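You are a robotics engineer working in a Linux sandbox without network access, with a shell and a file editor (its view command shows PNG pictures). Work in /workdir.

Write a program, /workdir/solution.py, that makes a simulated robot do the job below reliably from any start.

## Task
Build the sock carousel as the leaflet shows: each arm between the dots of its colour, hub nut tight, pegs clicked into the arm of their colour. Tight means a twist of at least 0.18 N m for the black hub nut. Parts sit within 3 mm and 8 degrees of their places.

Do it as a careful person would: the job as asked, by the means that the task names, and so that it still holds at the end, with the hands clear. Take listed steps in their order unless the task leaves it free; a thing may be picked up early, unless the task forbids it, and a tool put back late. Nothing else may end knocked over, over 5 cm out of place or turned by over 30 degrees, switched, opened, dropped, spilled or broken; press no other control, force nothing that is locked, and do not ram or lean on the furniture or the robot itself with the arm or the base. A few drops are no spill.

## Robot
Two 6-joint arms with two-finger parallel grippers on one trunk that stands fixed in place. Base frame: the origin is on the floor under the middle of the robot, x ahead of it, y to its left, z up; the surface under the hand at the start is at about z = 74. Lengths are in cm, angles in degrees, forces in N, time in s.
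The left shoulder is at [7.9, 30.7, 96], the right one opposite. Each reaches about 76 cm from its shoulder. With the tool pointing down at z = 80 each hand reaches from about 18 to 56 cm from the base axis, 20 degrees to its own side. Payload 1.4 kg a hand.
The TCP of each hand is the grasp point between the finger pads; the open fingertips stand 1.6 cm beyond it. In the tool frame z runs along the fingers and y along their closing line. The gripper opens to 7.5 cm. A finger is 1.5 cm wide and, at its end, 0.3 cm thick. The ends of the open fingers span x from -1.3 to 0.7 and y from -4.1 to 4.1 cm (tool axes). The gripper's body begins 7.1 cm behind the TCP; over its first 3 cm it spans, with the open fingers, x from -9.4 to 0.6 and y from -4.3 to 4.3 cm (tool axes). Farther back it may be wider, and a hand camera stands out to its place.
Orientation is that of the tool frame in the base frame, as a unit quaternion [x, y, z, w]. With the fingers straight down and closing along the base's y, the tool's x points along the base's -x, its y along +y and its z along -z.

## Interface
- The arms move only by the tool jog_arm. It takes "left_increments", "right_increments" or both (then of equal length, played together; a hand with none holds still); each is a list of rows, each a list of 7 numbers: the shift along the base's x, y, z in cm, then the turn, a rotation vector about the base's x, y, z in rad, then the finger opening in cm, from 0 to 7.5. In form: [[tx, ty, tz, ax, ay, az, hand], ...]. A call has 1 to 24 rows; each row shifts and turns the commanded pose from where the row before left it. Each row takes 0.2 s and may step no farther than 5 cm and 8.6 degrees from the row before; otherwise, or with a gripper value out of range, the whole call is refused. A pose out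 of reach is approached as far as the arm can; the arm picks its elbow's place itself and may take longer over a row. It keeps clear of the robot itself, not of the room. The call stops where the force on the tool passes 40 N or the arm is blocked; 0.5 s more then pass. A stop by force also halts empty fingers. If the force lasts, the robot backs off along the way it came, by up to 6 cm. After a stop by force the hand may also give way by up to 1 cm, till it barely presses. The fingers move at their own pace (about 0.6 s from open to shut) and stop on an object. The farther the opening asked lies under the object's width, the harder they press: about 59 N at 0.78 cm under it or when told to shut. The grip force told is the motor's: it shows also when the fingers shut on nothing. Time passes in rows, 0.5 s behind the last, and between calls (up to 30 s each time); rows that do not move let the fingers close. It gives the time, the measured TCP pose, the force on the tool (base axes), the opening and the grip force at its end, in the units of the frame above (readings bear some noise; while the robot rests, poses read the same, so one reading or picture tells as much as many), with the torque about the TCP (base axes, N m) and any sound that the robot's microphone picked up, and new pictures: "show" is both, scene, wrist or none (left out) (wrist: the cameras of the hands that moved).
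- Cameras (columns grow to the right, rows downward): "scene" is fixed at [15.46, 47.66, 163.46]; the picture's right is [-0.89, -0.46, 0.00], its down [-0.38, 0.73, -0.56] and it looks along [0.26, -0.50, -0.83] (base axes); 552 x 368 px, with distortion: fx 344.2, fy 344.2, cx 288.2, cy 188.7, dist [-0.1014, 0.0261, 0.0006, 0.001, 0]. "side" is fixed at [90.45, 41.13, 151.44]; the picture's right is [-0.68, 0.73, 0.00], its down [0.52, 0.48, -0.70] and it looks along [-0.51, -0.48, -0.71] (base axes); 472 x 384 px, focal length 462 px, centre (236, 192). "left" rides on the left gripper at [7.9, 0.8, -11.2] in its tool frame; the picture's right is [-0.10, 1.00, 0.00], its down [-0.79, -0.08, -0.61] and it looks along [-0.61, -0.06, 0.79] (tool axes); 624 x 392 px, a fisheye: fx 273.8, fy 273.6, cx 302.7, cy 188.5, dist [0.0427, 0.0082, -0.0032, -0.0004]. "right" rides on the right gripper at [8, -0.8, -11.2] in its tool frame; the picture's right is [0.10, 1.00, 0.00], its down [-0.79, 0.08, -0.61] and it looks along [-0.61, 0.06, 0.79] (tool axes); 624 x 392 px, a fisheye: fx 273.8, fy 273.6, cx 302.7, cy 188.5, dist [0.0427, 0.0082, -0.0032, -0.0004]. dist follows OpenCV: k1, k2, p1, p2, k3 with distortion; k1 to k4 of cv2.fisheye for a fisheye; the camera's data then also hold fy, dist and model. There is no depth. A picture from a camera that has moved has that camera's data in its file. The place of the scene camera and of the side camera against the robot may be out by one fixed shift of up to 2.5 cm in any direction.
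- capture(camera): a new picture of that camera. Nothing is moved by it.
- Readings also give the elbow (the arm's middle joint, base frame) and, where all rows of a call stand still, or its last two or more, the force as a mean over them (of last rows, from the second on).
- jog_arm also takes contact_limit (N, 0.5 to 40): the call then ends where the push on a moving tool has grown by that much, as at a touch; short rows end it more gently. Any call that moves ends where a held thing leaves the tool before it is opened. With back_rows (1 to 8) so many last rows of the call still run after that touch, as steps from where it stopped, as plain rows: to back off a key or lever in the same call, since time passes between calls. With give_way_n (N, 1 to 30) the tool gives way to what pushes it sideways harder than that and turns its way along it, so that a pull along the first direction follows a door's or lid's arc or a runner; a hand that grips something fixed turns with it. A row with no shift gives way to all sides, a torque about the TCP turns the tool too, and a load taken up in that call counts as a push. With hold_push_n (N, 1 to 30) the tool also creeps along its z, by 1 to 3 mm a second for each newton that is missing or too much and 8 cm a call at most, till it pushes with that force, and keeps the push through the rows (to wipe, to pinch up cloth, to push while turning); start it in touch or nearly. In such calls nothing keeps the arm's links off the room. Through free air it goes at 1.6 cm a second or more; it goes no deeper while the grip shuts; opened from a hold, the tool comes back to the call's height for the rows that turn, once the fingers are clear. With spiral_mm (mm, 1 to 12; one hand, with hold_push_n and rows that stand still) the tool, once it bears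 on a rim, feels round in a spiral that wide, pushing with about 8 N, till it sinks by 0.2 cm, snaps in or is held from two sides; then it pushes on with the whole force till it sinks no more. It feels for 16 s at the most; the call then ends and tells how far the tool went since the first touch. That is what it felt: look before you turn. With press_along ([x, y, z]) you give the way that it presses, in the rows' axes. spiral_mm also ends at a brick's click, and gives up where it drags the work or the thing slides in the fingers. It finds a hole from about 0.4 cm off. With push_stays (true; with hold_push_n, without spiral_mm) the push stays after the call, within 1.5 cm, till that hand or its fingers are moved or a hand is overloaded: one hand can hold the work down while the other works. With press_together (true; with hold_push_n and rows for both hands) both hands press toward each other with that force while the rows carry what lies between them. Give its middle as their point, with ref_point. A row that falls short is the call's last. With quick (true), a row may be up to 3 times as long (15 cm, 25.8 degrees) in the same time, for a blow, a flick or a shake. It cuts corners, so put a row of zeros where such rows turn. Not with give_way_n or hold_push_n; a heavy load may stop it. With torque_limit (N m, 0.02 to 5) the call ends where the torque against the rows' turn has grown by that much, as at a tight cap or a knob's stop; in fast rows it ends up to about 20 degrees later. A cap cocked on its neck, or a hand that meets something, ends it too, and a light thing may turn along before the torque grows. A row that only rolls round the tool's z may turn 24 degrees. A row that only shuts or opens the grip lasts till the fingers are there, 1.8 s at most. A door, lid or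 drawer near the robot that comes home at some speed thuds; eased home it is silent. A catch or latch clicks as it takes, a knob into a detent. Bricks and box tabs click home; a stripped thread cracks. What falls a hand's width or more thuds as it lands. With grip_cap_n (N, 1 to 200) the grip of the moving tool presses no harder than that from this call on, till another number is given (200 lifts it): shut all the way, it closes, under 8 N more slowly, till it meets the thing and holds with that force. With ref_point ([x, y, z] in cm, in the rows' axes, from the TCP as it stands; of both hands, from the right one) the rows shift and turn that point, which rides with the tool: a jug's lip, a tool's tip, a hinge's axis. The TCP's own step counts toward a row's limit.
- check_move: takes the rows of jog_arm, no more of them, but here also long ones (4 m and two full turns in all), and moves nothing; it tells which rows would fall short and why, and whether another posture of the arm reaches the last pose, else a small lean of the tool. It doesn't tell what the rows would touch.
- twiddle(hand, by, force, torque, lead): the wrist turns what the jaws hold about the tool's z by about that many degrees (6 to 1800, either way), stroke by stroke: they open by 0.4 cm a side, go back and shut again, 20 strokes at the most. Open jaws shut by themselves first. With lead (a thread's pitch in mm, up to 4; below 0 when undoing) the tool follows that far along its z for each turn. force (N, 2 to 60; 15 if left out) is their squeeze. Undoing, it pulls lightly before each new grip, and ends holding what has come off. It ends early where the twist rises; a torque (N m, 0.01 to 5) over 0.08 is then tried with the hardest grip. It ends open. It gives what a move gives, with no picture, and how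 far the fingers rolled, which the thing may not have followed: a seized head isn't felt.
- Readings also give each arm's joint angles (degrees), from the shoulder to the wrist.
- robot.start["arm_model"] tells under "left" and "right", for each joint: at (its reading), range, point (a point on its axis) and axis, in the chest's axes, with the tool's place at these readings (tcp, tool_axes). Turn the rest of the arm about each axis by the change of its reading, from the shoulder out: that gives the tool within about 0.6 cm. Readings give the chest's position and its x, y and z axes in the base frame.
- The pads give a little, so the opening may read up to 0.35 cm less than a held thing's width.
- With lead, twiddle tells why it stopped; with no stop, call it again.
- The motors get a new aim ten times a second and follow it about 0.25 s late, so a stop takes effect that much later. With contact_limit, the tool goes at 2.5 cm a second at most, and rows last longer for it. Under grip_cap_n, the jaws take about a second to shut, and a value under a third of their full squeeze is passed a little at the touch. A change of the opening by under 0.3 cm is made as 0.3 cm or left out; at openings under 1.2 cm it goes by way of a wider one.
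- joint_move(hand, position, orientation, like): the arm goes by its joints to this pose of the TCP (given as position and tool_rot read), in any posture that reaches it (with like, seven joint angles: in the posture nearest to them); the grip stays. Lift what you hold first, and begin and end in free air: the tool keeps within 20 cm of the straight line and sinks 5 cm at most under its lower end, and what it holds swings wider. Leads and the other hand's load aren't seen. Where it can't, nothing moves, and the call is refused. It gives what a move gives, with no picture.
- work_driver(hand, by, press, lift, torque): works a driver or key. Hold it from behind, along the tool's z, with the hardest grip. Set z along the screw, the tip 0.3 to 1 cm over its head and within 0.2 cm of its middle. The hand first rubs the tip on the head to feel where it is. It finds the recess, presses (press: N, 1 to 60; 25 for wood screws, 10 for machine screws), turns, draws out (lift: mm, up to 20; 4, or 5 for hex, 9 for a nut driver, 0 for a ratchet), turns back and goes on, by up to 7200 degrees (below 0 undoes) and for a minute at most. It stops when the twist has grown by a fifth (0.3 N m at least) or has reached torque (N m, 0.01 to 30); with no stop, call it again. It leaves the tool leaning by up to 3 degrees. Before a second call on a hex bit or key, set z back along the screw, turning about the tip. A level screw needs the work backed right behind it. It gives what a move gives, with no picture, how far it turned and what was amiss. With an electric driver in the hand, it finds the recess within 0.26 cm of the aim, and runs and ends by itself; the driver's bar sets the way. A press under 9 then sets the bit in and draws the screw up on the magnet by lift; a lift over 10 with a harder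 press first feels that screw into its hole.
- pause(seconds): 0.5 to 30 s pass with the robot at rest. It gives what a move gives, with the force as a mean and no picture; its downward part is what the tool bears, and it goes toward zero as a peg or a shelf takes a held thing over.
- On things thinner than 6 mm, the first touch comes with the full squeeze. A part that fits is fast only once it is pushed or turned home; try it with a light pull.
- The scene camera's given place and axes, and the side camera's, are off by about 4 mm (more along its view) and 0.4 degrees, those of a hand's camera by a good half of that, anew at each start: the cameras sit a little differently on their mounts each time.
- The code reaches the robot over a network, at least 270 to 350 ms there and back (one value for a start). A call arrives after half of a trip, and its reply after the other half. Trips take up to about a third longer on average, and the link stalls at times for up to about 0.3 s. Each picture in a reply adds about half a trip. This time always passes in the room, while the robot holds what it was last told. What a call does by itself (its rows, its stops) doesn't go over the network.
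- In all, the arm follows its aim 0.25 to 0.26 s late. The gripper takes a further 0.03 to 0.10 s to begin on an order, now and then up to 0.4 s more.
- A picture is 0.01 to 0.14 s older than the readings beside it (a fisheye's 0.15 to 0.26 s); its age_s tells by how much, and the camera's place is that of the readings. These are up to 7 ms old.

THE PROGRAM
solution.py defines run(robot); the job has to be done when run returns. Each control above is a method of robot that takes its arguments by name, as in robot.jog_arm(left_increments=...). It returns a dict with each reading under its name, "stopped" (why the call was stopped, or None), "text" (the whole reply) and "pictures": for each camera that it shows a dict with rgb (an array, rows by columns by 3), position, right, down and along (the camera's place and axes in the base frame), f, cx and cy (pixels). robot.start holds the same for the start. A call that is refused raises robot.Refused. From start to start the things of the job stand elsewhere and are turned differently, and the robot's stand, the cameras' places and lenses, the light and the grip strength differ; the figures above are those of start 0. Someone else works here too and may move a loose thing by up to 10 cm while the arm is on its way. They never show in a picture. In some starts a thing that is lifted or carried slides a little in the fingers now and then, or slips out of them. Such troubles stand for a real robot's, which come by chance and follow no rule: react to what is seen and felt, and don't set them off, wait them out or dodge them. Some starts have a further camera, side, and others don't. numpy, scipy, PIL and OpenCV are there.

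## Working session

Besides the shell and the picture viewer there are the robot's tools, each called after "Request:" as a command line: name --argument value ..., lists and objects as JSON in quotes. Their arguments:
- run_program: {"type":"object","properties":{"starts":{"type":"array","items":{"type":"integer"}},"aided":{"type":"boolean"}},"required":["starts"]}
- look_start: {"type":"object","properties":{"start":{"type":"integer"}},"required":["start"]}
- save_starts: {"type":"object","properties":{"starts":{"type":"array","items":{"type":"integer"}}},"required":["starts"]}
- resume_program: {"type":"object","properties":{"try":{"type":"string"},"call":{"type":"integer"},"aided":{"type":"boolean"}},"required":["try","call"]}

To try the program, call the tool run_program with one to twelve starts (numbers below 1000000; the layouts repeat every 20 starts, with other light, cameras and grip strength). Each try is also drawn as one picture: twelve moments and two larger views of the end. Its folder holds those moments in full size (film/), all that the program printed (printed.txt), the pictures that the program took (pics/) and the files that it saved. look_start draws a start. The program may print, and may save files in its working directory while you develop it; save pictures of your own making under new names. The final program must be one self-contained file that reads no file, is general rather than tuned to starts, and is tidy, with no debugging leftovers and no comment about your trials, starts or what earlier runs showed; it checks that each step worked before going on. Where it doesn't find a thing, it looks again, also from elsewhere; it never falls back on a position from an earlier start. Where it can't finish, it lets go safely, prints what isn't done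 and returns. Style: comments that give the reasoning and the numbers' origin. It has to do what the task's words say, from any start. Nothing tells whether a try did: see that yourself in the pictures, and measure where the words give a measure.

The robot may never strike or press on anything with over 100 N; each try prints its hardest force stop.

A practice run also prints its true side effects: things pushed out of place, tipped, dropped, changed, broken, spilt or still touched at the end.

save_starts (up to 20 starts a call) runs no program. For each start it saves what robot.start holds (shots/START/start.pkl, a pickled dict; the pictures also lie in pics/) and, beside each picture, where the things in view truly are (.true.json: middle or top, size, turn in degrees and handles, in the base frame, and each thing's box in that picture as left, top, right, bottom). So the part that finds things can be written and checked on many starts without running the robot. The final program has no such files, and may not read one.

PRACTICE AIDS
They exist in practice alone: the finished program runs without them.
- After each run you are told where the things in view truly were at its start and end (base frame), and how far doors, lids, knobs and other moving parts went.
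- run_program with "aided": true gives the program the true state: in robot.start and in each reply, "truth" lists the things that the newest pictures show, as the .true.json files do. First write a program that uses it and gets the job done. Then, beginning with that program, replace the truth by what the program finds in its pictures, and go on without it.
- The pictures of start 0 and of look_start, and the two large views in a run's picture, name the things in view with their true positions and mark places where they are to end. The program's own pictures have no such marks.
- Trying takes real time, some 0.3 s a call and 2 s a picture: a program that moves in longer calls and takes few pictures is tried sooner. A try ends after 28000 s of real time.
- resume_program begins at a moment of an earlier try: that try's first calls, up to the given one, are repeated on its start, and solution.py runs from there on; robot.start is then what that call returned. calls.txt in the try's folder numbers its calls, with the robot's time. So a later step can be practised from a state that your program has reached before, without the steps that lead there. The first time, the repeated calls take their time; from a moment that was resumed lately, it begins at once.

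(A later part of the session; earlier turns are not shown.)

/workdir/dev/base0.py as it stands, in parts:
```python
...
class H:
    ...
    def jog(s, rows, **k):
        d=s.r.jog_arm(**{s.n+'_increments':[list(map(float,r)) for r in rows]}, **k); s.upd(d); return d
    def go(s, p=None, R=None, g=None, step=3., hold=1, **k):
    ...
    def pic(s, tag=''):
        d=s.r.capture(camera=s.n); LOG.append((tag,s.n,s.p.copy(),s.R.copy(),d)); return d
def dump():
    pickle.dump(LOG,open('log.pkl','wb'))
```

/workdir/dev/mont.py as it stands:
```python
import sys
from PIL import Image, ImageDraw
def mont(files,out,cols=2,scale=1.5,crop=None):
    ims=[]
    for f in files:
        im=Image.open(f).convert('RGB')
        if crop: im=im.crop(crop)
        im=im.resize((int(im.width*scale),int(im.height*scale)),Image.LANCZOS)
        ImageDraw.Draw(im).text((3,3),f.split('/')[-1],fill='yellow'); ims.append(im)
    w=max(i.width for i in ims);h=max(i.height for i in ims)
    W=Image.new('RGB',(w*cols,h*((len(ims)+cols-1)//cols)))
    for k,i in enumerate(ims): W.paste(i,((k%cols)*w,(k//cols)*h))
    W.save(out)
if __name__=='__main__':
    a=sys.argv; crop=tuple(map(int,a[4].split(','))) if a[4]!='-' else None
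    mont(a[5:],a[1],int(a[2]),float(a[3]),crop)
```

View /tmp/a.png

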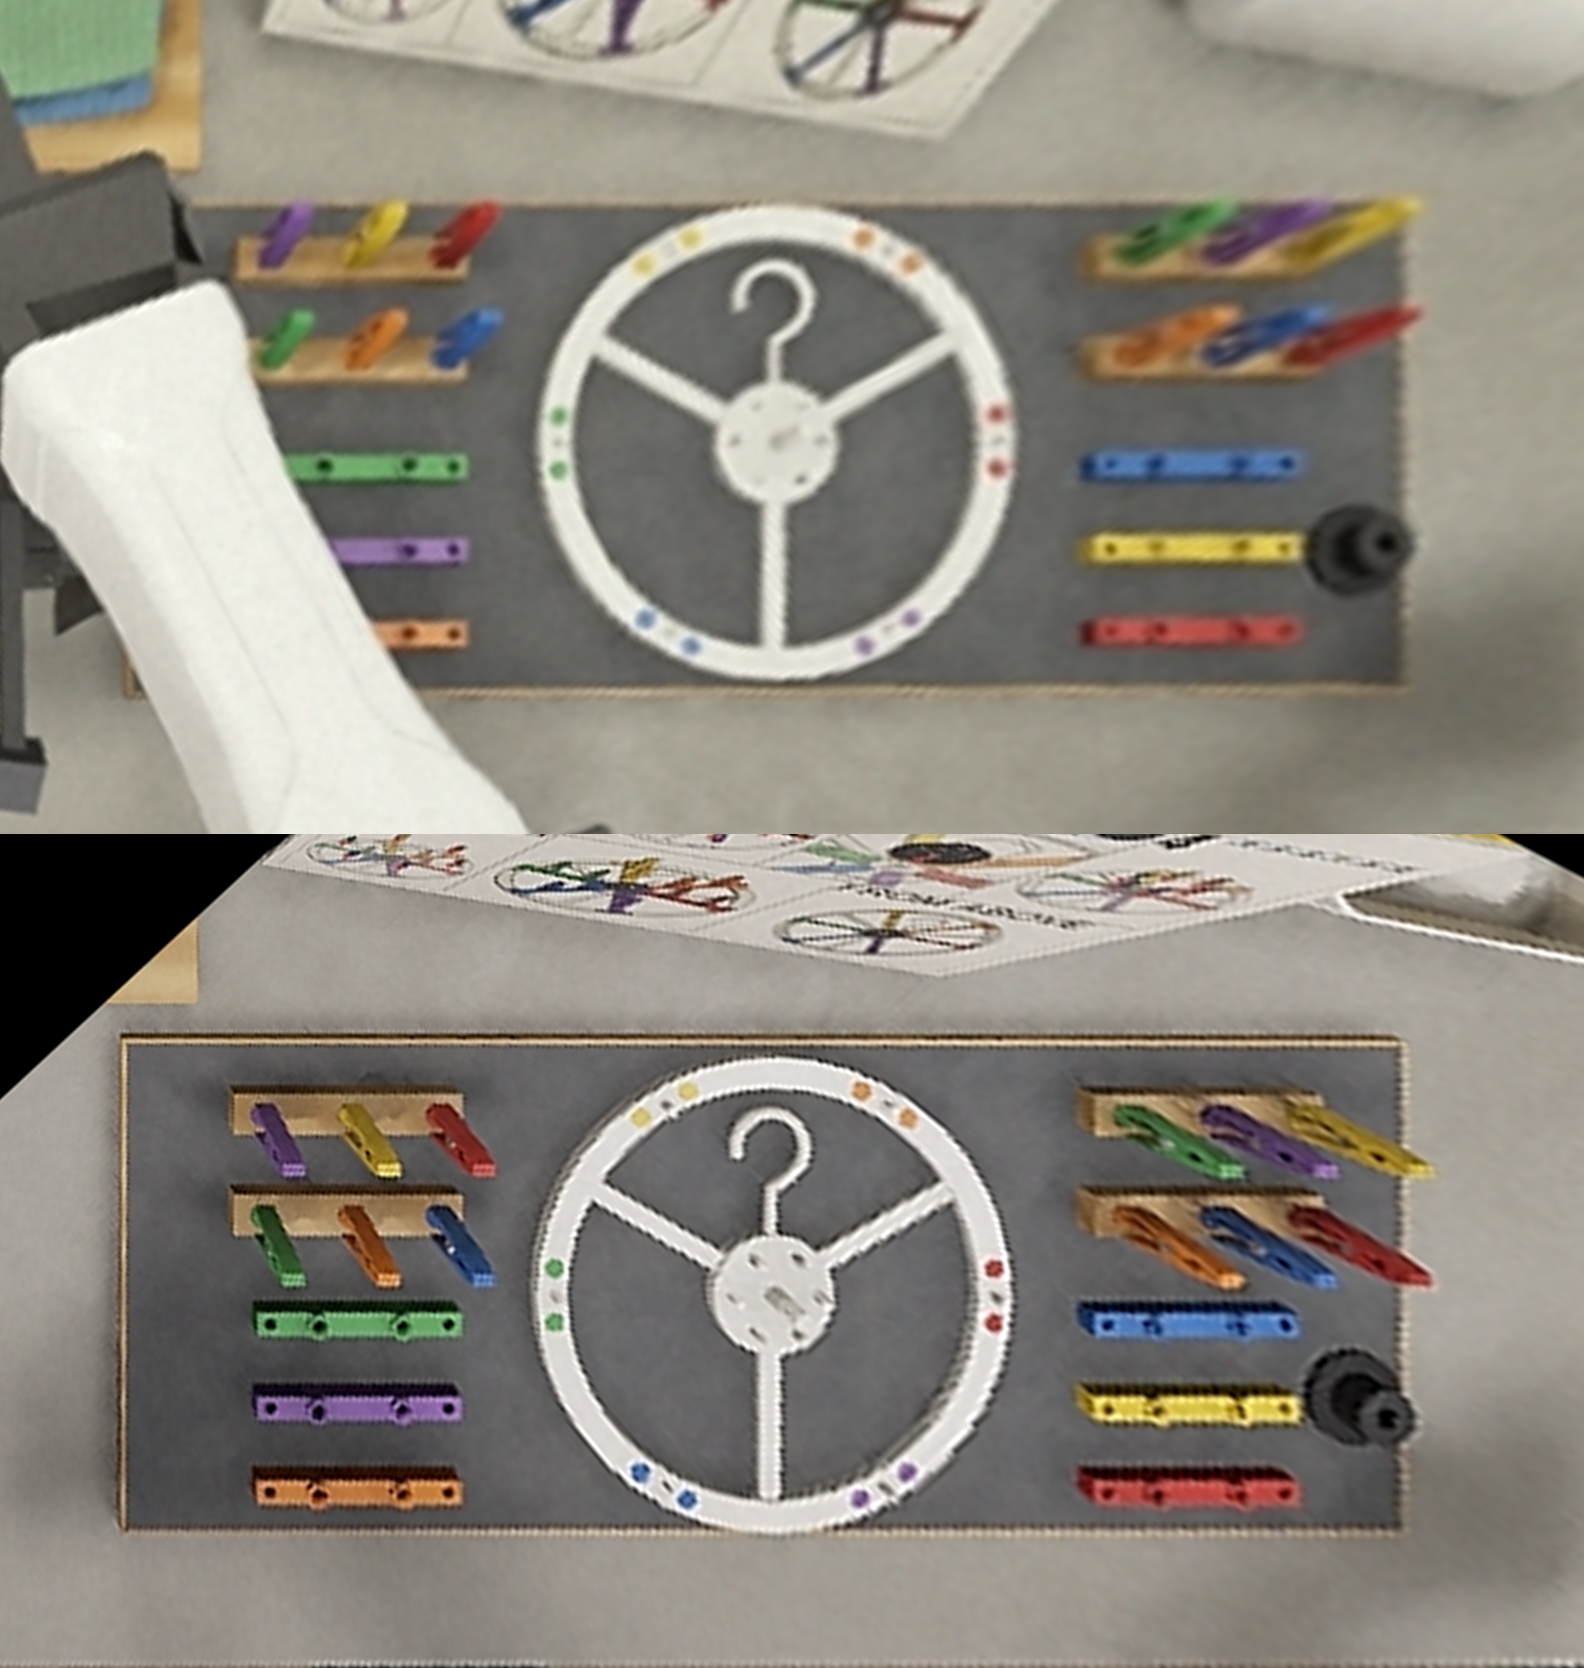

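```bash
cd /workdir/dev; cat > kin0.py <<'E'
import numpy as np, pickle
from scipy.spatial.transform import Rotation as Rot
np.set_printoptions(precision=3, suppress=True, linewidth=160)
class Kin:
    def __init__(s,m,chest):
        J=[0,1,3,4,5,6]
        s.at=np.radians(np.array(m['at'])[J]); s.pt=np.array(m['point'])[J]+chest; s.ax=np.array(m['axis'])[J]; s.ax/=np.linalg.norm(s.ax,axis=1)[:,None]
        s.p0=np.array(m['tcp'])+chest; s.R0=np.array(m['tool_axes']).T
    def fk(s,q):
        R=np.eye(3);t=np.zeros(3);pts=[];axs=[]
        for i in range(6):
            pts.append(R@s.pt[i]+t); axs.append(R@s.ax[i])
            r=Rot.from_rotvec(s.ax[i]*(q[i]-s.at[i])).as_matrix()
            t=t+R@(s.pt[i]-r@s.pt[i]); R=R@r
        return R@s.p0+t,R@s.R0,np.array(pts),np.array(axs)
if __name__=='__main__':
    for st in (0,5,12):
      d=pickle.load(open(f'../shots/{st}/start.pkl','rb'))
      for h in ('left','right'):
        k=Kin(d['arm_model'][h],np.array([0,0,96.]))
        p,R,pts,axs=k.fk(np.radians([0,0,90,90,90,0]))
        print(h,p,R.ravel());print(np.c_[pts,axs])
    d=pickle.load(open(f'../shots/0/start.pkl','rb'))
    k=Kin(d['arm_model']['right'],np.array([0,0,96.]))
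    import re
    for l in open('../runs/002_start0/printed.txt'):
        if l.startswith('right go'):
            a=[np.array(x.split(),float) for x in re.findall(r'\[([^\]]*)\]',l)]
            p,R,_,_=k.fk(np.radians(a[-1][[0,1,3,4,5,6]])); print(p-a[1])
E
python3 kin0.py
```

```text
left [ 28.097  29.996 104.371] [-1.  0. -0.  0.  1.  0.  0.  0. -1.]
[[  6.     30.     91.91    0.      0.     -1.   ]
 [  8.002  29.995  96.      0.      1.      0.   ]
 [  8.005  29.995 122.4     0.      1.     -0.   ]
 [ 32.499  29.995 128.401   0.      1.      0.   ]
 [ 36.45   30.003 120.998   1.     -0.     -0.   ]
 [ 32.499  29.997 117.473   0.     -0.      1.   ]]
right [ 28.094 -30.006 104.37 ] [-1.  0. -0.  0.  1.  0.  0.  0. -1.]
[[  6.    -30.     91.91    0.      0.      1.   ]
 [  8.002 -29.997  96.      0.      1.      0.   ]
 [  8.    -29.998 122.402   0.      1.     -0.   ]
 [ 32.497 -29.997 128.396   0.      1.     -0.   ]
 [ 36.454 -30.002 121.001  -1.      0.      0.   ]
 [ 32.492 -30.002 117.464  -0.      0.     -1.   ]]
left [ 28.098  29.996 104.37 ] [-1. -0. -0. -0.  1. -0.  0.  0. -1.]
[[  6.     30.     91.91    0.      0.     -1.   ]
 [  7.997  30.     96.      0.      1.      0.   ]
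 [  7.995  29.995 122.397   0.      1.     -0.   ]
 [ 32.493  29.994 128.399   0.      1.     -0.   ]
 [ 36.446  29.998 121.002   1.     -0.     -0.   ]
 [ 32.498  29.999 117.467   0.      0.      1.   ]]
right [ 28.101 -29.999 104.374] [-1.  0.  0.  0.  1.  0. -0.  0. -1.]
[[  6.    -30.     91.91    0.      0.      1.   ]
 [  7.998 -30.001  96.      0.      1.      0.   ]
 [  8.    -30.    122.398   0.      1.     -0.   ]
 [ 32.499 -30.001 128.395   0.      1.      0.   ]
 [ 36.454 -30.004 121.004  -1.      0.     -0.   ]
 [ 32.505 -30.002 117.473   0.      0.     -1.   ]]
left [ 28.094  30.001 104.368] [-1. -0. -0. -0.  1. -0.  0. -0. -1.]
[[  6.     30.     91.91    0.      0.     -1.   ]
 [  8.002  30.     96.     -0.      1.      0.   ]
 [  8.003  29.994 122.396  -0.      1.      0.   ]
 [ 32.503  30.001 128.398  -0.      1.      0.   ]
 [ 36.448  30.001 120.994   1.      0.     -0.   ]
 [ 32.5    29.999 117.47    0.      0.      1.   ]]
right [ 28.102 -29.997 104.366] [-1.  0.  0.  0.  1. -0. -0. -0. -1.]
[[  6.    -30.     91.91    0.      0.      1.   ]
 [  8.001 -29.997  96.      0.      1.      0.   ]
 [  7.995 -29.996 122.402   0.      1.      0.   ]
 [ 32.495 -29.998 128.401   0.      1.     -0.   ]
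 [ 36.452 -30.002 120.996  -1.      0.     -0.   ]
 [ 32.501 -29.996 117.47    0.     -0.     -1.   ]]
[-0.016 -0.032  0.022]
[-0.041 -0.043  0.011]
[-0.027  0.012  0.027]
[-0.033 -0.035 -0.026]
[0.011 0.01  0.008]
[ 0.016 -0.012 -0.038]
[-0.004  0.001 -0.024]
[-0.013 -0.    -0.01 ]
[0.041 0.    0.035]
[ 0.004 -0.018  0.013]
[-0.018 -0.068  0.014]
[0.029 0.007 0.011]
[ 0.009 -0.014 -0.003]
[0.023 0.003 0.018]
[-0.002 -0.008  0.029]
[-0.056  0.008  0.008]
[ 0.008 -0.012  0.013]
```

```bash
cd /workdir/dev; cat > kin.py <<'E'
import numpy as np
from scipy.spatial.transform import Rotation as Rot
np.set_printoptions(precision=2, suppress=True, linewidth=170)
DOWN = np.diag([-1., 1., -1.])
def rz(d): return Rot.from_euler('z', d, degrees=True).as_matrix()
def ry(d): return Rot.from_euler('y', d, degrees=True).as_matrix()
def rx(d): return Rot.from_euler('x', d, degrees=True).as_matrix()
def tool(yaw=0, lean=0, roll=0): return rz(yaw) @ ry(-lean) @ rx(roll) @ DOWN
BASE={'left':np.array([6,30,96.]),'right':np.array([6,-30,96.])}
L1=26.4; L2=np.hypot(24.5,6.0); A2=np.degrees(np.arctan2(6.0,24.5)); L3=7.4; TOOL=np.array([4.4,0,16.63])
# joint angles in a common convention (degrees): pan, shoulder, elbow, pitch, side, roll
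def fk(h,q):
    Rb=rz(q[0]); R1=Rb@ry(q[1]); R2=R1@ry(q[2]-90); R3=R2@ry(q[3]-90); R4=R3@rx(q[4]); R5=R4@rz(q[5])
    p=BASE[h]+Rb@[2,0,0]+R1@[0,0,L1]+R2@[24.5,0,6.0]+R3@[0,0,-L3]
    R=R5@DOWN
    return p+R@TOOL,R
def ik(h,p,R):
    w=p-R@TOOL-BASE[h]; pan=np.degrees(np.arctan2(w[1],w[0]))
    M=rz(-pan)@R@DOWN
    pitch,side,roll=Rot.from_matrix(M).as_euler('YXZ',degrees=True)
    w=rz(-pan)@w-[2,0,0]+ry(pitch)@[0,0,L3]
    r=np.hypot(w[0],w[2])
    if r>L1+L2: return None
    a=np.degrees(np.arccos((r*r+L1*L1-L2*L2)/(2*r*L1))); b=np.degrees(np.arccos((L1*L1+L2*L2-r*r)/(2*L1*L2)))
    sh=np.degrees(np.arctan2(w[0],w[2]))-a; el=180-b+A2
    return np.array([pan,sh,el,pitch-sh-el+180,side,roll])
def qread(h,q):
    q=np.array(q)[[0,1,3,4,5,6]]; s=1 if h=='right' else -1
    return np.array([s*q[0],q[1],q[2],q[3],-s*(q[4]-90),-s*q[5]])
E
python3 - <<'E'
from kin import *
import re
Rs=[tool(0,0),tool(0,25),tool(0,35),tool(0,35),tool(0,40),tool(),tool(),tool(0,20),tool(),tool(),tool(),tool(0,30),tool(0,25),tool(),tool(-70,10),tool(),tool()]
i=0;prev=None
for l in open('../runs/002_start0/printed.txt'):
    if l.startswith('right go'):
        a=[np.array(x.split(),float) for x in re.findall(r'\[([^\]]*)\]',l)]
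        q=qread('right',a[-1]); qc=ik('right',a[0],Rs[i]); i+=1
        print(fk('right',q)[0]-a[1], 'q-qc',q-qc,'move',None if prev is None else qc-prev, a[-2]); prev=qc
E
```

```text
[-0.01 -0.03  0.02] q-qc [-0.22 -1.39  1.23 -0.64 -0.2   0.62] move None [-6.6  0.4 -2.2]
[-0.03 -0.03  0.01] q-qc [-0.04  1.55 -1.22  1.86  1.2   0.55] move [ 24.42 -10.63  10.84 -24.4   -6.5  -23.03] [7.  1.5 2. ]
[-0.02  0.02  0.03] q-qc [ 0.29 -1.09 -0.8   1.68  1.28 -0.54] move [ -1.53   9.33   6.69 -26.02  -1.48   2.59] [-0.5 -0.4  1.9]
[-0.03 -0.02 -0.03] q-qc [-0.01 -1.97  2.41 -1.83  1.11  0.55] move [ 15.69  16.38 -37.81  24.31  -8.53 -13.49] [-8.8 -5.8 -2.5]
[0.02 0.02 0.01] q-qc [ 0.17  1.61 -0.43  0.85 -1.12 -0.67] move [-13.27 -17.68  23.33 -13.17   6.04  12.32] [7.2 3.7 2.2]
[ 0.02 -0.   -0.04] q-qc [-0.33 -1.09  1.45 -1.55 -1.2   0.63] move [  9.89  13.2   -8.08  33.7   10.48 -13.59] [-6.9 -3.  -1.8]
[ 0.    0.01 -0.03] q-qc [-0.23 -1.28 -0.57  1.15 -1.1   0.43] move [  0.     4.88  10.62 -15.5    0.     0.  ] [ 0.4 -0.5  2.3]
[-0.01  0.01 -0.01] q-qc [-0.47  1.76 -0.95  1.85  1.63  0.89] move [  5.64 -15.23  30.38 -32.3  -10.43  -4.06] [ 4.3  1.7 -1.4]
[0.05 0.01 0.03] q-qc [ 0.44 -0.32  1.55 -1.63 -1.2  -1.14] move [-16.6   -0.12 -20.    37.28  10.43  15.03] [-3.8  0.1 -1.9]
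[ 0.01 -0.01  0.01] q-qc [ 0.29 -0.56 -0.65  1.32 -1.2  -0.99] move [-25.85  -0.96  22.21 -21.24   0.    25.85] [1.3 0.2 1. ]
[-0.01 -0.07  0.01] q-qc [ 0.04 -1.48  1.02 -1.04 -1.2  -0.74] move [-14.45   8.82 -14.48   5.66   0.    14.45] [-5.2  3.2  1.4]
[0.04 0.   0.01] q-qc [ 0.42  1.26 -0.61  1.74 -1.35 -0.53] move [-10.48 -20.44  37.33 -42.09  16.85   6.69] [ 5.  -1.1 -1.6]
[ 0.02 -0.01 -0.01] q-qc [-0.28 -1.28  1.69 -1.76  1.26  0.83] move [ 25.11   4.84 -17.4   13.11 -12.51 -22.26] [-5.6 -0.2  0.2]
[0.03 0.01 0.02] q-qc [-0.25 -1.62  1.62 -1.9   1.1   0.45] move [  1.87  13.44 -41.03  52.24  -4.34  -0.92] [-6.7 -0.1 -2.4]
[ 0.01 -0.    0.03] q-qc [-0.55 -1.45 -0.67  1.1   1.08  1.23] move [  5.19   2.33   4.49 -10.8   -9.18 -74.87] [ 1.1 -1.1  3. ]
[-0.05  0.01  0.01] q-qc [ 0.29  1.39 -1.02 -1.16 -1.1  -1.09] move [ -6.64 -16.23  11.05   9.17   9.18  76.32] [ 6.2  0.2 -0.2]
[ 0.02 -0.01  0.01] q-qc [ 0.29  1.39 -0.72 -0.86 -1.1  -0.49] move [0. 0. 0. 0. 0. 0.] [ 6.3 -0.4  0.6]
```

```bash
cd /workdir/dev; cat > e2.py <<'E'
def goq(h,q,**k):
    p,R=fk(h.n,q); dp=p-h.cp; dr=Rot.from_matrix(R@h.cR.T).as_rotvec()
    d=h.jog([[*dp,*dr,h.g]],**k); h.cp=p; h.cR=R; return d
def run(robot):
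    R=H(robot,'right'); L=H(robot,'left')
    R.go([40,-20,97],tool(0,0)); L.go([35,35,97],tool(0,0))
    R.go([56,-9,86],tool(0,35)); R.pic('leaf')
    R.go([57.5,-8,83.5],tool(0,35)); R.pic('leaf')
    R.go([56,-9,92],tool(0,35)); R.go([63,-9,94],tool(0,35)); R.pic('leaf')
    R.go([40,-25,97],tool(0,0))
    L.go([52,8,95],tool(-10,35)); L.go([60,7,85],tool(-10,35)); L.pic('leaf')
    L.go([62,7,88],tool(-10,35)); L.pic('leaf')
    L.go([60,16,90],tool(-10,35)); L.pic('leaf')
    L.go([35,30,97],tool(0,0))
    # joint ramps above the wheel
    R.go([40,-8,84],tool(0,10))
    q0=ik('right',R.cp,R.cR)
    for j in range(6):
        amp=[1.2,3.2,3.2,3.6,2.8,2.4][j]
        seq=np.r_[np.linspace(0,amp,11)[1:],np.linspace(amp,-amp,21)[1:],np.linspace(-amp,amp/2,16)[1:],0]
        for k,a in enumerate(seq):
            q=q0.copy(); q[j]+=a; d=goq(R,q); qm=ik('right',R.p,R.R)
            print('ramp',j,round(a,2),qm-q0,R.f,d['time'])
            if k in (9,19,24,29,39,44): R.pic(f'ramp{j}')
    dump()
E
cat base0.py kin.py e2.py > ../solution.py
```

```text
(no output)
```

Request:
run_program --starts '[9]'

```text
start 9: the program ran to its end; ended at 341 s after 331 calls; force stops 0; side effects: none; picture: runs/003_start9/film.png
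truly, at the start (base frame, cm): red carousel arm middle [27.5, -31.0, 75.6], turned -90.0 degrees; orange carousel arm middle [27.5, 19.0, 75.6], turned -90.0 degrees; yellow carousel arm middle [32.5, -31.0, 75.6], turned -90.0 degrees; green carousel arm middle [37.5, 19.0, 75.6], turned -90.0 degrees; blue carousel arm middle [37.5, -31.0, 75.6], turned -90.0 degrees; purple carousel arm middle [32.5, 19.0, 75.6], turned -90.0 degrees; red swivel peg middle [50.0, 14.5, 78.7], turned 0.0 degrees; red swivel peg middle [44.0, -36.9, 78.7], turned 0.0 degrees; orange swivel peg middle [44.0, 19.7, 78.7], turned 0.0 degrees; orange swivel peg middle [44.0, -26.5, 78.7], turned 0.0 degrees; yellow swivel peg middle [50.0, -36.9, 78.7], turned 0.0 degrees; yellow swivel peg middle [50.0, 19.7, 78.7], turned 0.0 degrees; green swivel peg middle [50.0, -26.5, 78.7], turned 0.0 degrees; green swivel peg middle [44.0, 24.9, 78.7], turned 0.0 degrees; blue swivel peg middle [44.0, -31.7, 78.7], turned 0.0 degrees; blue swivel peg middle [44.0, 14.5, 78.7], turned 0.0 degrees
truly, at the end (base frame, cm): red carousel arm middle [27.5, -31.0, 75.6], turned -90.0 degrees; orange carousel arm middle [27.5, 19.0, 75.6], turned -90.0 degrees; yellow carousel arm middle [32.5, -31.0, 75.6], turned -90.0 degrees; green carousel arm middle [37.5, 19.0, 75.6], turned -90.0 degrees; blue carousel arm middle [37.5, -31.0, 75.6], turned -90.0 degrees; purple carousel arm middle [32.5, 19.0, 75.6], turned -90.0 degrees; red swivel peg middle [50.0, 14.5, 78.7], turned 0.0 degrees; red swivel peg middle [44.0, -36.9, 78.7], turned 0.0 degrees; orange swivel peg middle [44.0, 19.7, 78.7], turned 0.0 degrees; orange swivel peg middle [44.0, -26.5, 78.7], turned 0.0 degrees; yellow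 swivel peg middle [50.0, -36.9, 78.7], turned 0.0 degrees; yellow swivel peg middle [50.0, 19.7, 78.7], turned 0.0 degrees; green swivel peg middle [50.0, -26.5, 78.7], turned 0.0 degrees; green swivel peg middle [44.0, 24.9, 78.7], turned 0.0 degrees; blue swivel peg middle [44.0, -31.7, 78.7], turned 0.0 degrees; blue swivel peg middle [44.0, 14.5, 78.7], turned 0.0 degrees
302.1
ramp 5 1.68 [ 0.86 -2.61  5.99 -2.04 -0.14  0.7 ] [-0.5 -0.3 -0.3] 303.3
ramp 5 1.44 [ 0.92 -2.59  5.98 -2.05 -0.15  0.63] [-1.7 -1.3 -1. ] 304.4
ramp 5 1.2 [ 0.92 -2.59  5.98 -2.05 -0.15  0.63] [-0.7 -2.  -0.8] 305.6
ramp 5 0.96 [ 0.86 -2.6   5.99 -2.05 -0.15  0.58] [-2.3 -0.6 -0.3] 306.7
ramp 5 0.72 [ 0.9  -2.59  5.98 -2.05 -0.15  0.55] [-1.3 -1.4 -0.2] 307.7
ramp 5 0.48 [ 0.85 -2.62  6.   -2.   -0.    0.35] [-1.6 -1.1 -0.9] 308.7
ramp 5 0.24 [ 0.87 -2.71  6.14 -2.14 -0.07  0.23] [-2.1 -0.4 -0.8] 309.8
ramp 5 0.0 [ 0.88 -2.69  6.11 -2.11 -0.09 -0.13] [-1.  -1.5 -1. ] 310.8
ramp 5 -0.24 [ 0.89 -2.68  6.1  -2.1  -0.1  -0.25] [-1.9 -1.7 -1.9] 312.3
ramp 5 -0.48 [ 0.97 -2.67  6.07 -2.06 -0.14 -0.8 ] [-1.  -0.7 -1. ] 313.4
ramp 5 -0.72 [ 0.92 -2.69  6.13 -2.16 -0.05 -0.98] [-1.1 -1.  -0.5] 314.4
ramp 5 -0.96 [ 0.96 -2.68  6.11 -2.13 -0.08 -1.36] [-1.5 -0.3 -0.9] 315.6
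ramp 5 -1.2 [ 0.95 -2.65  6.02 -2.06 -0.08 -1.35] [ 0.4 -0.3 -0.5] 316.6
ramp 5 -1.44 [ 0.94 -2.56  5.87 -1.9  -0.04 -1.69] [ 0.6 -0.4 -0.3] 318.3
ramp 5 -1.68 [ 0.96 -2.64  6.   -2.03 -0.11 -1.82] [-0.3 -0.3 -1.3] 319.3
ramp 5 -1.92 [ 0.93 -2.71  6.09 -2.09 -0.04 -2.25] [ 0.6 -0.3  0. ] 320.3
ramp 5 -2.16 [ 0.94 -2.71  6.08 -2.09 -0.05 -2.37] [ 0.7 -0.1 -0.4] 321.4
ramp 5 -2.4 [ 0.96 -2.55  5.84 -1.82 -0.1  -2.75] [ 0.4 -1.1 -0.3] 322.4
ramp 5 -2.16 [ 0.96 -2.68  6.04 -2.05 -0.08 -2.85] [-0.5 -0.2  0.2] 324.0
ramp 5 -1.92 [ 1.   -2.64  5.99 -1.97 -0.18 -2.89] [-2.7 -1.8 -0.1] 325.0
ramp 5 -1.68 [ 0.97 -2.64  6.   -1.98 -0.17 -2.86] [-1.8 -2.  -1.8] 326.1
ramp 5 -1.44 [ 0.98 -2.64  5.99 -1.98 -0.17 -2.76] [-2.8 -1.8 -0.8] 327.1
ramp 5 -1.2 [ 0.98 -2.64  5.99 -1.98 -0.17 -2.76] [-3.  -2.  -0.8] 328.1
ramp 5 -0.96 [ 0.97 -2.64  6.   -1.99 -0.16 -2.64] [-1.6 -0.5 -0.7] 329.2
ramp 5 -0.72 [ 0.91 -2.61  5.95 -1.96  0.01 -2.47] [-1.5 -0.9 -0.9] 330.2
ramp 5 -0.48 [ 0.94 -2.57  5.89 -1.87 -0.08 -2.38] [-3.  -2.  -0.4] 331.2
ramp 5 -0.24 [ 0.92 -2.71  6.12 -2.12 -0.04 -2.24] [-1.4 -0.7  0.1] 332.4
ramp 5 -0.0 [ 0.95 -2.67  6.05 -2.05 -0.11 -1.81] [-1.9 -1.5 -1. ] 333.4
ramp 5 0.24 [ 0.95 -2.61  6.01 -2.07 -0.1  -1.69] [-1.8 -2.3 -0.7] 335.0
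ramp 5 0.48 [ 0.97 -2.62  6.02 -2.09 -0.09 -1.48] [-2.9 -2.4 -1.2] 336.0
ramp 5 0.72 [ 0.91 -2.63  6.04 -2.11 -0.07 -1.19] [-3.5 -2.  -0.8] 337.1
ramp 5 0.96 [ 0.89 -2.69  6.09 -2.12 -0.04 -0.83] [-1.6 -0.9 -1. ] 338.2
ramp 5 1.2 [ 0.94 -2.66  6.03 -2.04 -0.13 -0.65] [-2.5 -1.4 -1.1] 339.2
ramp 5 0.0 [ 0.92 -2.64  5.97 -2.   -0.14 -0.74] [-0.9 -0.8 -1.1] 340.8
```

```bash
cd /workdir/dev; grep -v ^ramp ../runs/003_start9/printed.txt; cat > pl.py <<'E'
import numpy as np, cv2
def plot(panels,out,cols=3,W=600,Hh=400):
    ims=[]
    for title,series in panels:
        im=np.full((Hh,W,3),255,np.uint8)
        xs=np.concatenate([np.asarray(s[0],float) for s in series]); ys=np.concatenate([np.asarray(s[1],float) for s in series])
        x0,x1,y0,y1=np.nanmin(xs),np.nanmax(xs),np.nanmin(ys),np.nanmax(ys)
        if x1==x0:x1+=1
        if y1==y0:y1+=1
        f=lambda x,y:(int(50+(x-x0)/(x1-x0)*(W-70)),int(Hh-30-(y-y0)/(y1-y0)*(Hh-60)))
        for t in np.linspace(0,1,5):
            y=y0+t*(y1-y0);x=x0+t*(x1-x0)
            cv2.line(im,f(x0,y),f(x1,y),(220,220,220)); cv2.line(im,f(x,y0),f(x,y1),(220,220,220))
            cv2.putText(im,f'{y:.2f}',(0,f(x0,y)[1]),0,0.4,(0,0,0)); cv2.putText(im,f'{x:.2f}',(f(x,y0)[0]-15,Hh-10),0,0.4,(0,0,0))
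        for k,s in enumerate(series):
            c=[(0,0,255),(0,160,0),(255,0,0),(0,160,200),(200,0,200),(120,120,0),(0,0,0)][k%7]
            pts=[f(a,b) for a,b in zip(s[0],s[1]) if np.isfinite(a) and np.isfinite(b)]
            for a in pts: cv2.circle(im,a,2,c,-1)
            if len(s)<3:
                for a,b in zip(pts,pts[1:]): cv2.line(im,a,b,c,1,cv2.LINE_AA)
        cv2.putText(im,title,(60,15),0,0.5,(0,0,0)); ims.append(im)
    while len(ims)%cols: ims.append(np.full((Hh,W,3),255,np.uint8))
    cv2.imwrite(out,np.vstack([np.hstack(ims[i:i+cols]) for i in range(0,len(ims),cols)]))
E
python3 - <<'E'
import re, numpy as np
from pl import plot
D={}
for l in open('../runs/003_start9/printed.txt'):
    if l.startswith('ramp'):
        a=[np.array(x.split(),float) for x in re.findall(r'\[([^\]]*)\]',l)]; j=int(l.split()[1])
        D.setdefault(j,[]).append([float(l.split()[2]),*a[0]])
plot([(f'joint {j}',[(np.array(v)[:,0],np.array(v)[:,1+j])]) for j,v in D.items()]+[(f'joint {j} others',[(np.arange(len(v)),np.array(v)[:,1+i]) for i in range(6)]) for j,v in D.items()],'/tmp/a.png',Hh=300)
E
ls ../runs/003_start9/pics/*.png | head -14
```

```text
right go [ 40. -20.  97.] -> [ 39.85 -19.84  97.22] err [-0.15  0.16  0.22] [ 0.8  -0.57  0.69] w 7.49 f [-8.3 -2.  -3.8] q [14.7 27.3  0.  72.3 79.7 89.4 14. ] None t 3.3
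left go [35. 35. 97.] -> [33.93 35.1  97.01] err [-1.07  0.1   0.01] [-0.11  1.49 -0.46] w 7.49 f [-5.5  0.2 -2.2] q [-8.8 13.4  0.  92.1 76.  90.1 -9.3] None t 5.2
right go [56. -9. 86.] -> [55.25 -9.28 86.67] err [-0.75 -0.28  0.67] [0.31 1.17 0.94] w 7.49 f [-4.9 -3.3 -0.1] q [ 25.2  42.7   0.   75.1  30.6 102.9  20.7] None t 7.8
right go [57.5 -8.  83.5] -> [56.72 -8.56 83.96] err [-0.78 -0.56  0.46] [0.05 1.28 0.62] w 7.49 f [-5.7 -4.9 -0.1] q [ 25.3  48.7   0.   70.8  29.2 103.3  21. ] None t 9.7
right go [56. -9. 92.] -> [55.88 -9.1  90.64] err [-0.12 -0.1  -1.36] [-0.03  0.92  0.47] w 7.49 f [ 0.7 -0.4 -2.4] q [ 25.2  42.6   0.   66.3  39.5 103.5  20.9] None t 11.8
right go [63. -9. 94.] -> [61.42 -8.5  93.93] err [-1.58  0.5  -0.07] [ 0.47 -1.47 -0.33] w 7.49 f [-7.6 -3.2 -2.4] q [ 23.6  62.1   0.   24.   59.7 103.6  19.8] None t 13.2
right go [ 40. -25.  97.] -> [ 39.24 -24.8   95.97] err [-0.76  0.2  -1.03] [-0.69 -0.46 -0.34] w 7.49 f [6.7 2.3 0.6] q [ 8.1 23.7  0.  80.4 75.6 90.7  8.5] None t 16.9
left go [52.  8. 95.] -> [51.    8.6  95.02] err [-1.    0.6   0.02] [ 0.31  1.93 -1.15] w 7.49 f [-8.   4.2 -1.9] q [27.1 30.8  0.  75.4 41.8 98.7 13.6] None t 20.1
left go [60.  7. 85.] -> [59.14  7.4  85.33] err [-0.86  0.4   0.33] [0.66 1.35 0.66] w 7.49 f [-8.8  3.4 -0.4] q [24.6 54.3  0.  57.5 35.5 98.8 12.7] None t 22.1
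left go [62.  7. 88.] -> [62.41  6.77 89.52] err [ 0.41 -0.23  1.52] [-0.8  -2.38  0.79] w 7.49 f [-9.9  3.5 -1.8] q [23.9 60.5  0.  37.9 44.9 98.5 11.9] None t 24.0
left go [60. 16. 90.] -> [59.74 16.16 88.58] err [-0.26  0.16 -1.42] [0.98 2.52 1.09] w 7.49 f [ 8.3 -2.5  0.9] q [15.2 47.1  0.  63.  37.8 93.8  5. ] None t 26.4
left go [35. 30. 97.] -> [35.83 30.11 96.56] err [ 0.83  0.11 -0.44] [ 0.57 -0.69  0.57] w 7.49 f [ 5.5 -0.5  1.3] q [ 0.1 14.8  0.  90.9 73.6 90.7  0.7] None t 29.9
right go [40. -8. 84.] -> [38.18 -8.24 84.36] err [-1.82 -0.24  0.36] [0.97 0.24 0.78] w 7.49 f [-0.2 -0.5  0.8] q [32.5 31.   0.  95.6 44.5 94.3 31.5] None t 32.6
../runs/003_start9/pics/000_left.png
../runs/003_start9/pics/000_right.png
../runs/003_start9/pics/000_scene.png
../runs/003_start9/pics/000_side.png
../runs/003_start9/pics/005_right.png
../runs/003_start9/pics/007_right.png
../runs/003_start9/pics/011_right.png
../runs/003_start9/pics/017_left.png
../runs/003_start9/pics/019_left.png
../runs/003_start9/pics/021_left.png
../runs/003_start9/pics/037_right.png
../runs/003_start9/pics/050_right.png
../runs/003_start9/pics/057_right.png
../runs/003_start9/pics/064_right.png
```

View /tmp/a.png

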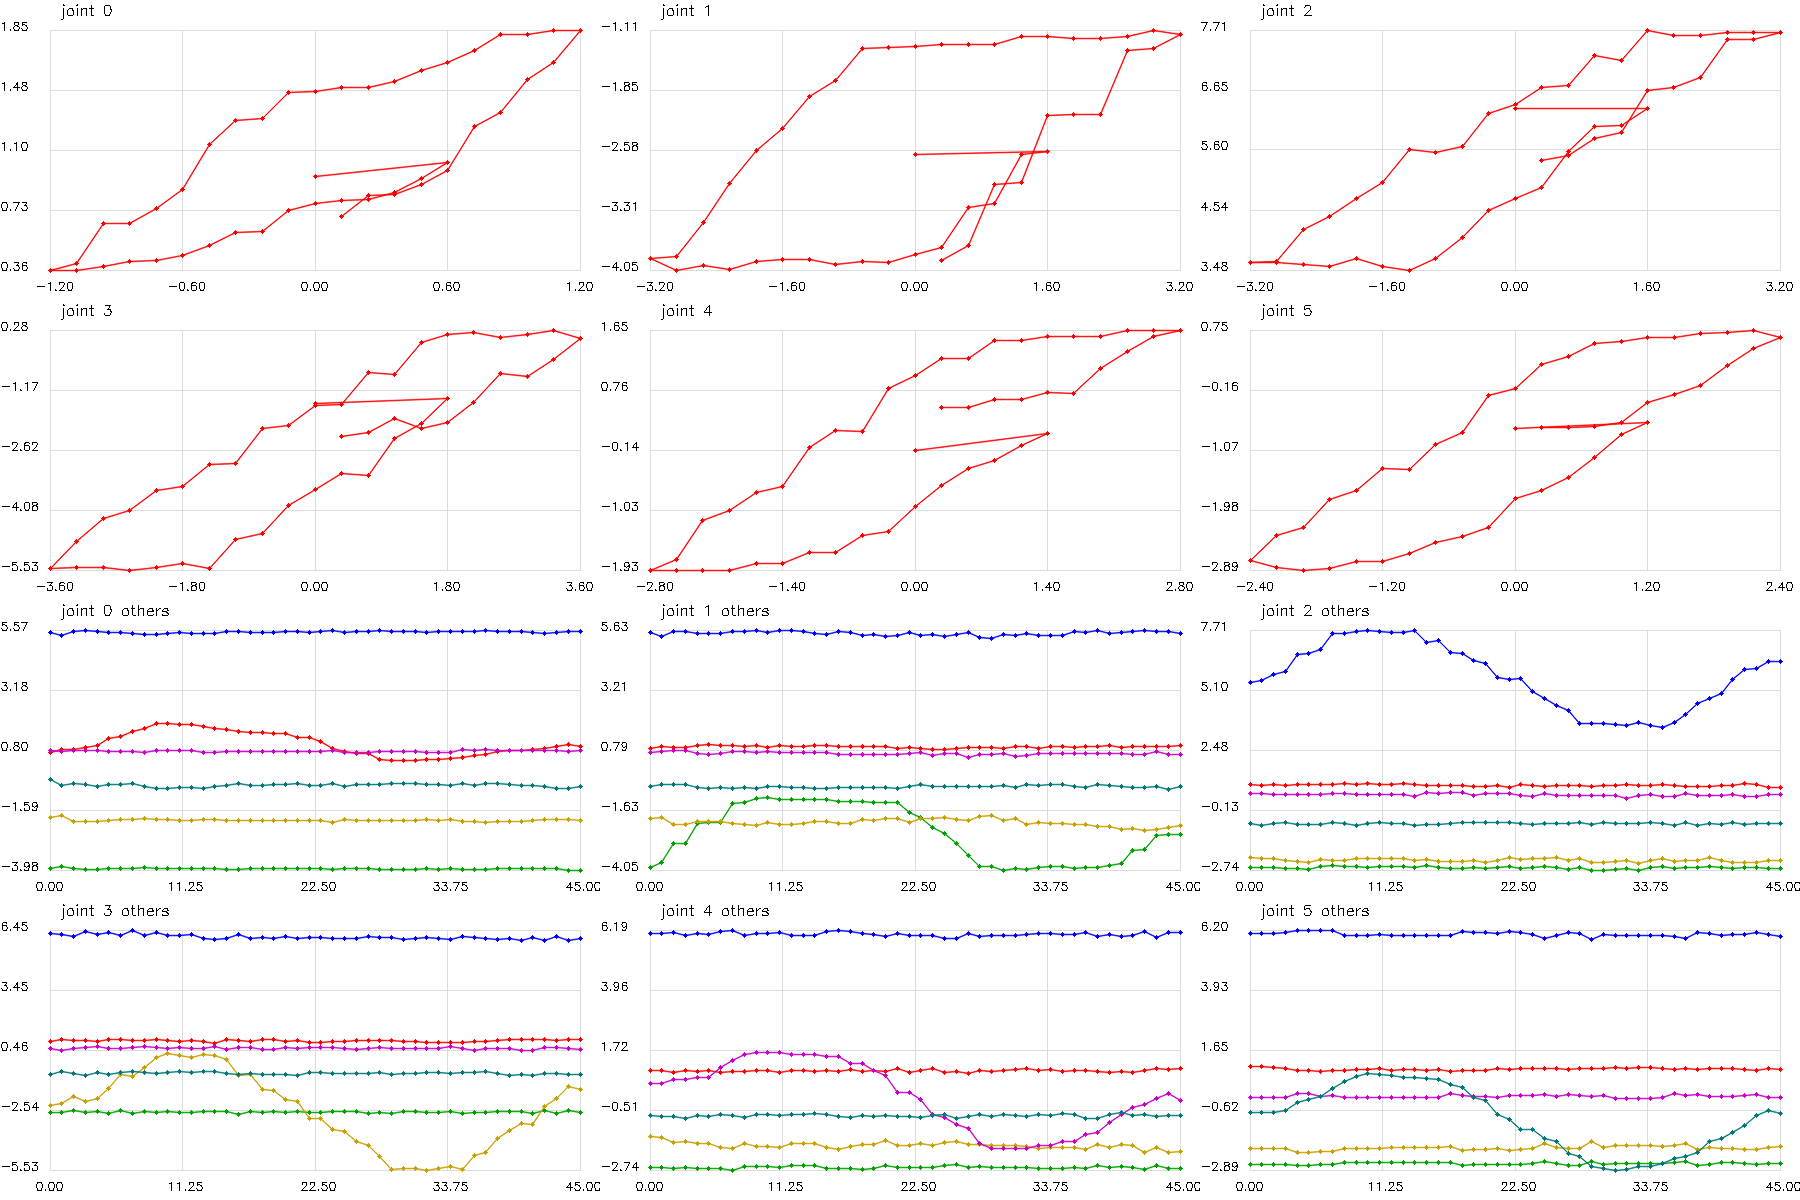

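```bash
cd /workdir/dev; python3 - <<'E'
from PIL import Image
P='../runs/003_start9/pics'
fs=[]
for n in ['005_right','007_right','011_right','017_left','019_left','021_left']:
    im=Image.open(f'{P}/{n}.png').rotate(180).crop((170,70,470,392)); im.save(f'/tmp/l{n}.png'); fs.append(f'/tmp/l{n}.png')
from mont import mont
mont(fs,'/tmp/a.png',3,2.2)
E
```

```text
(no output)
```

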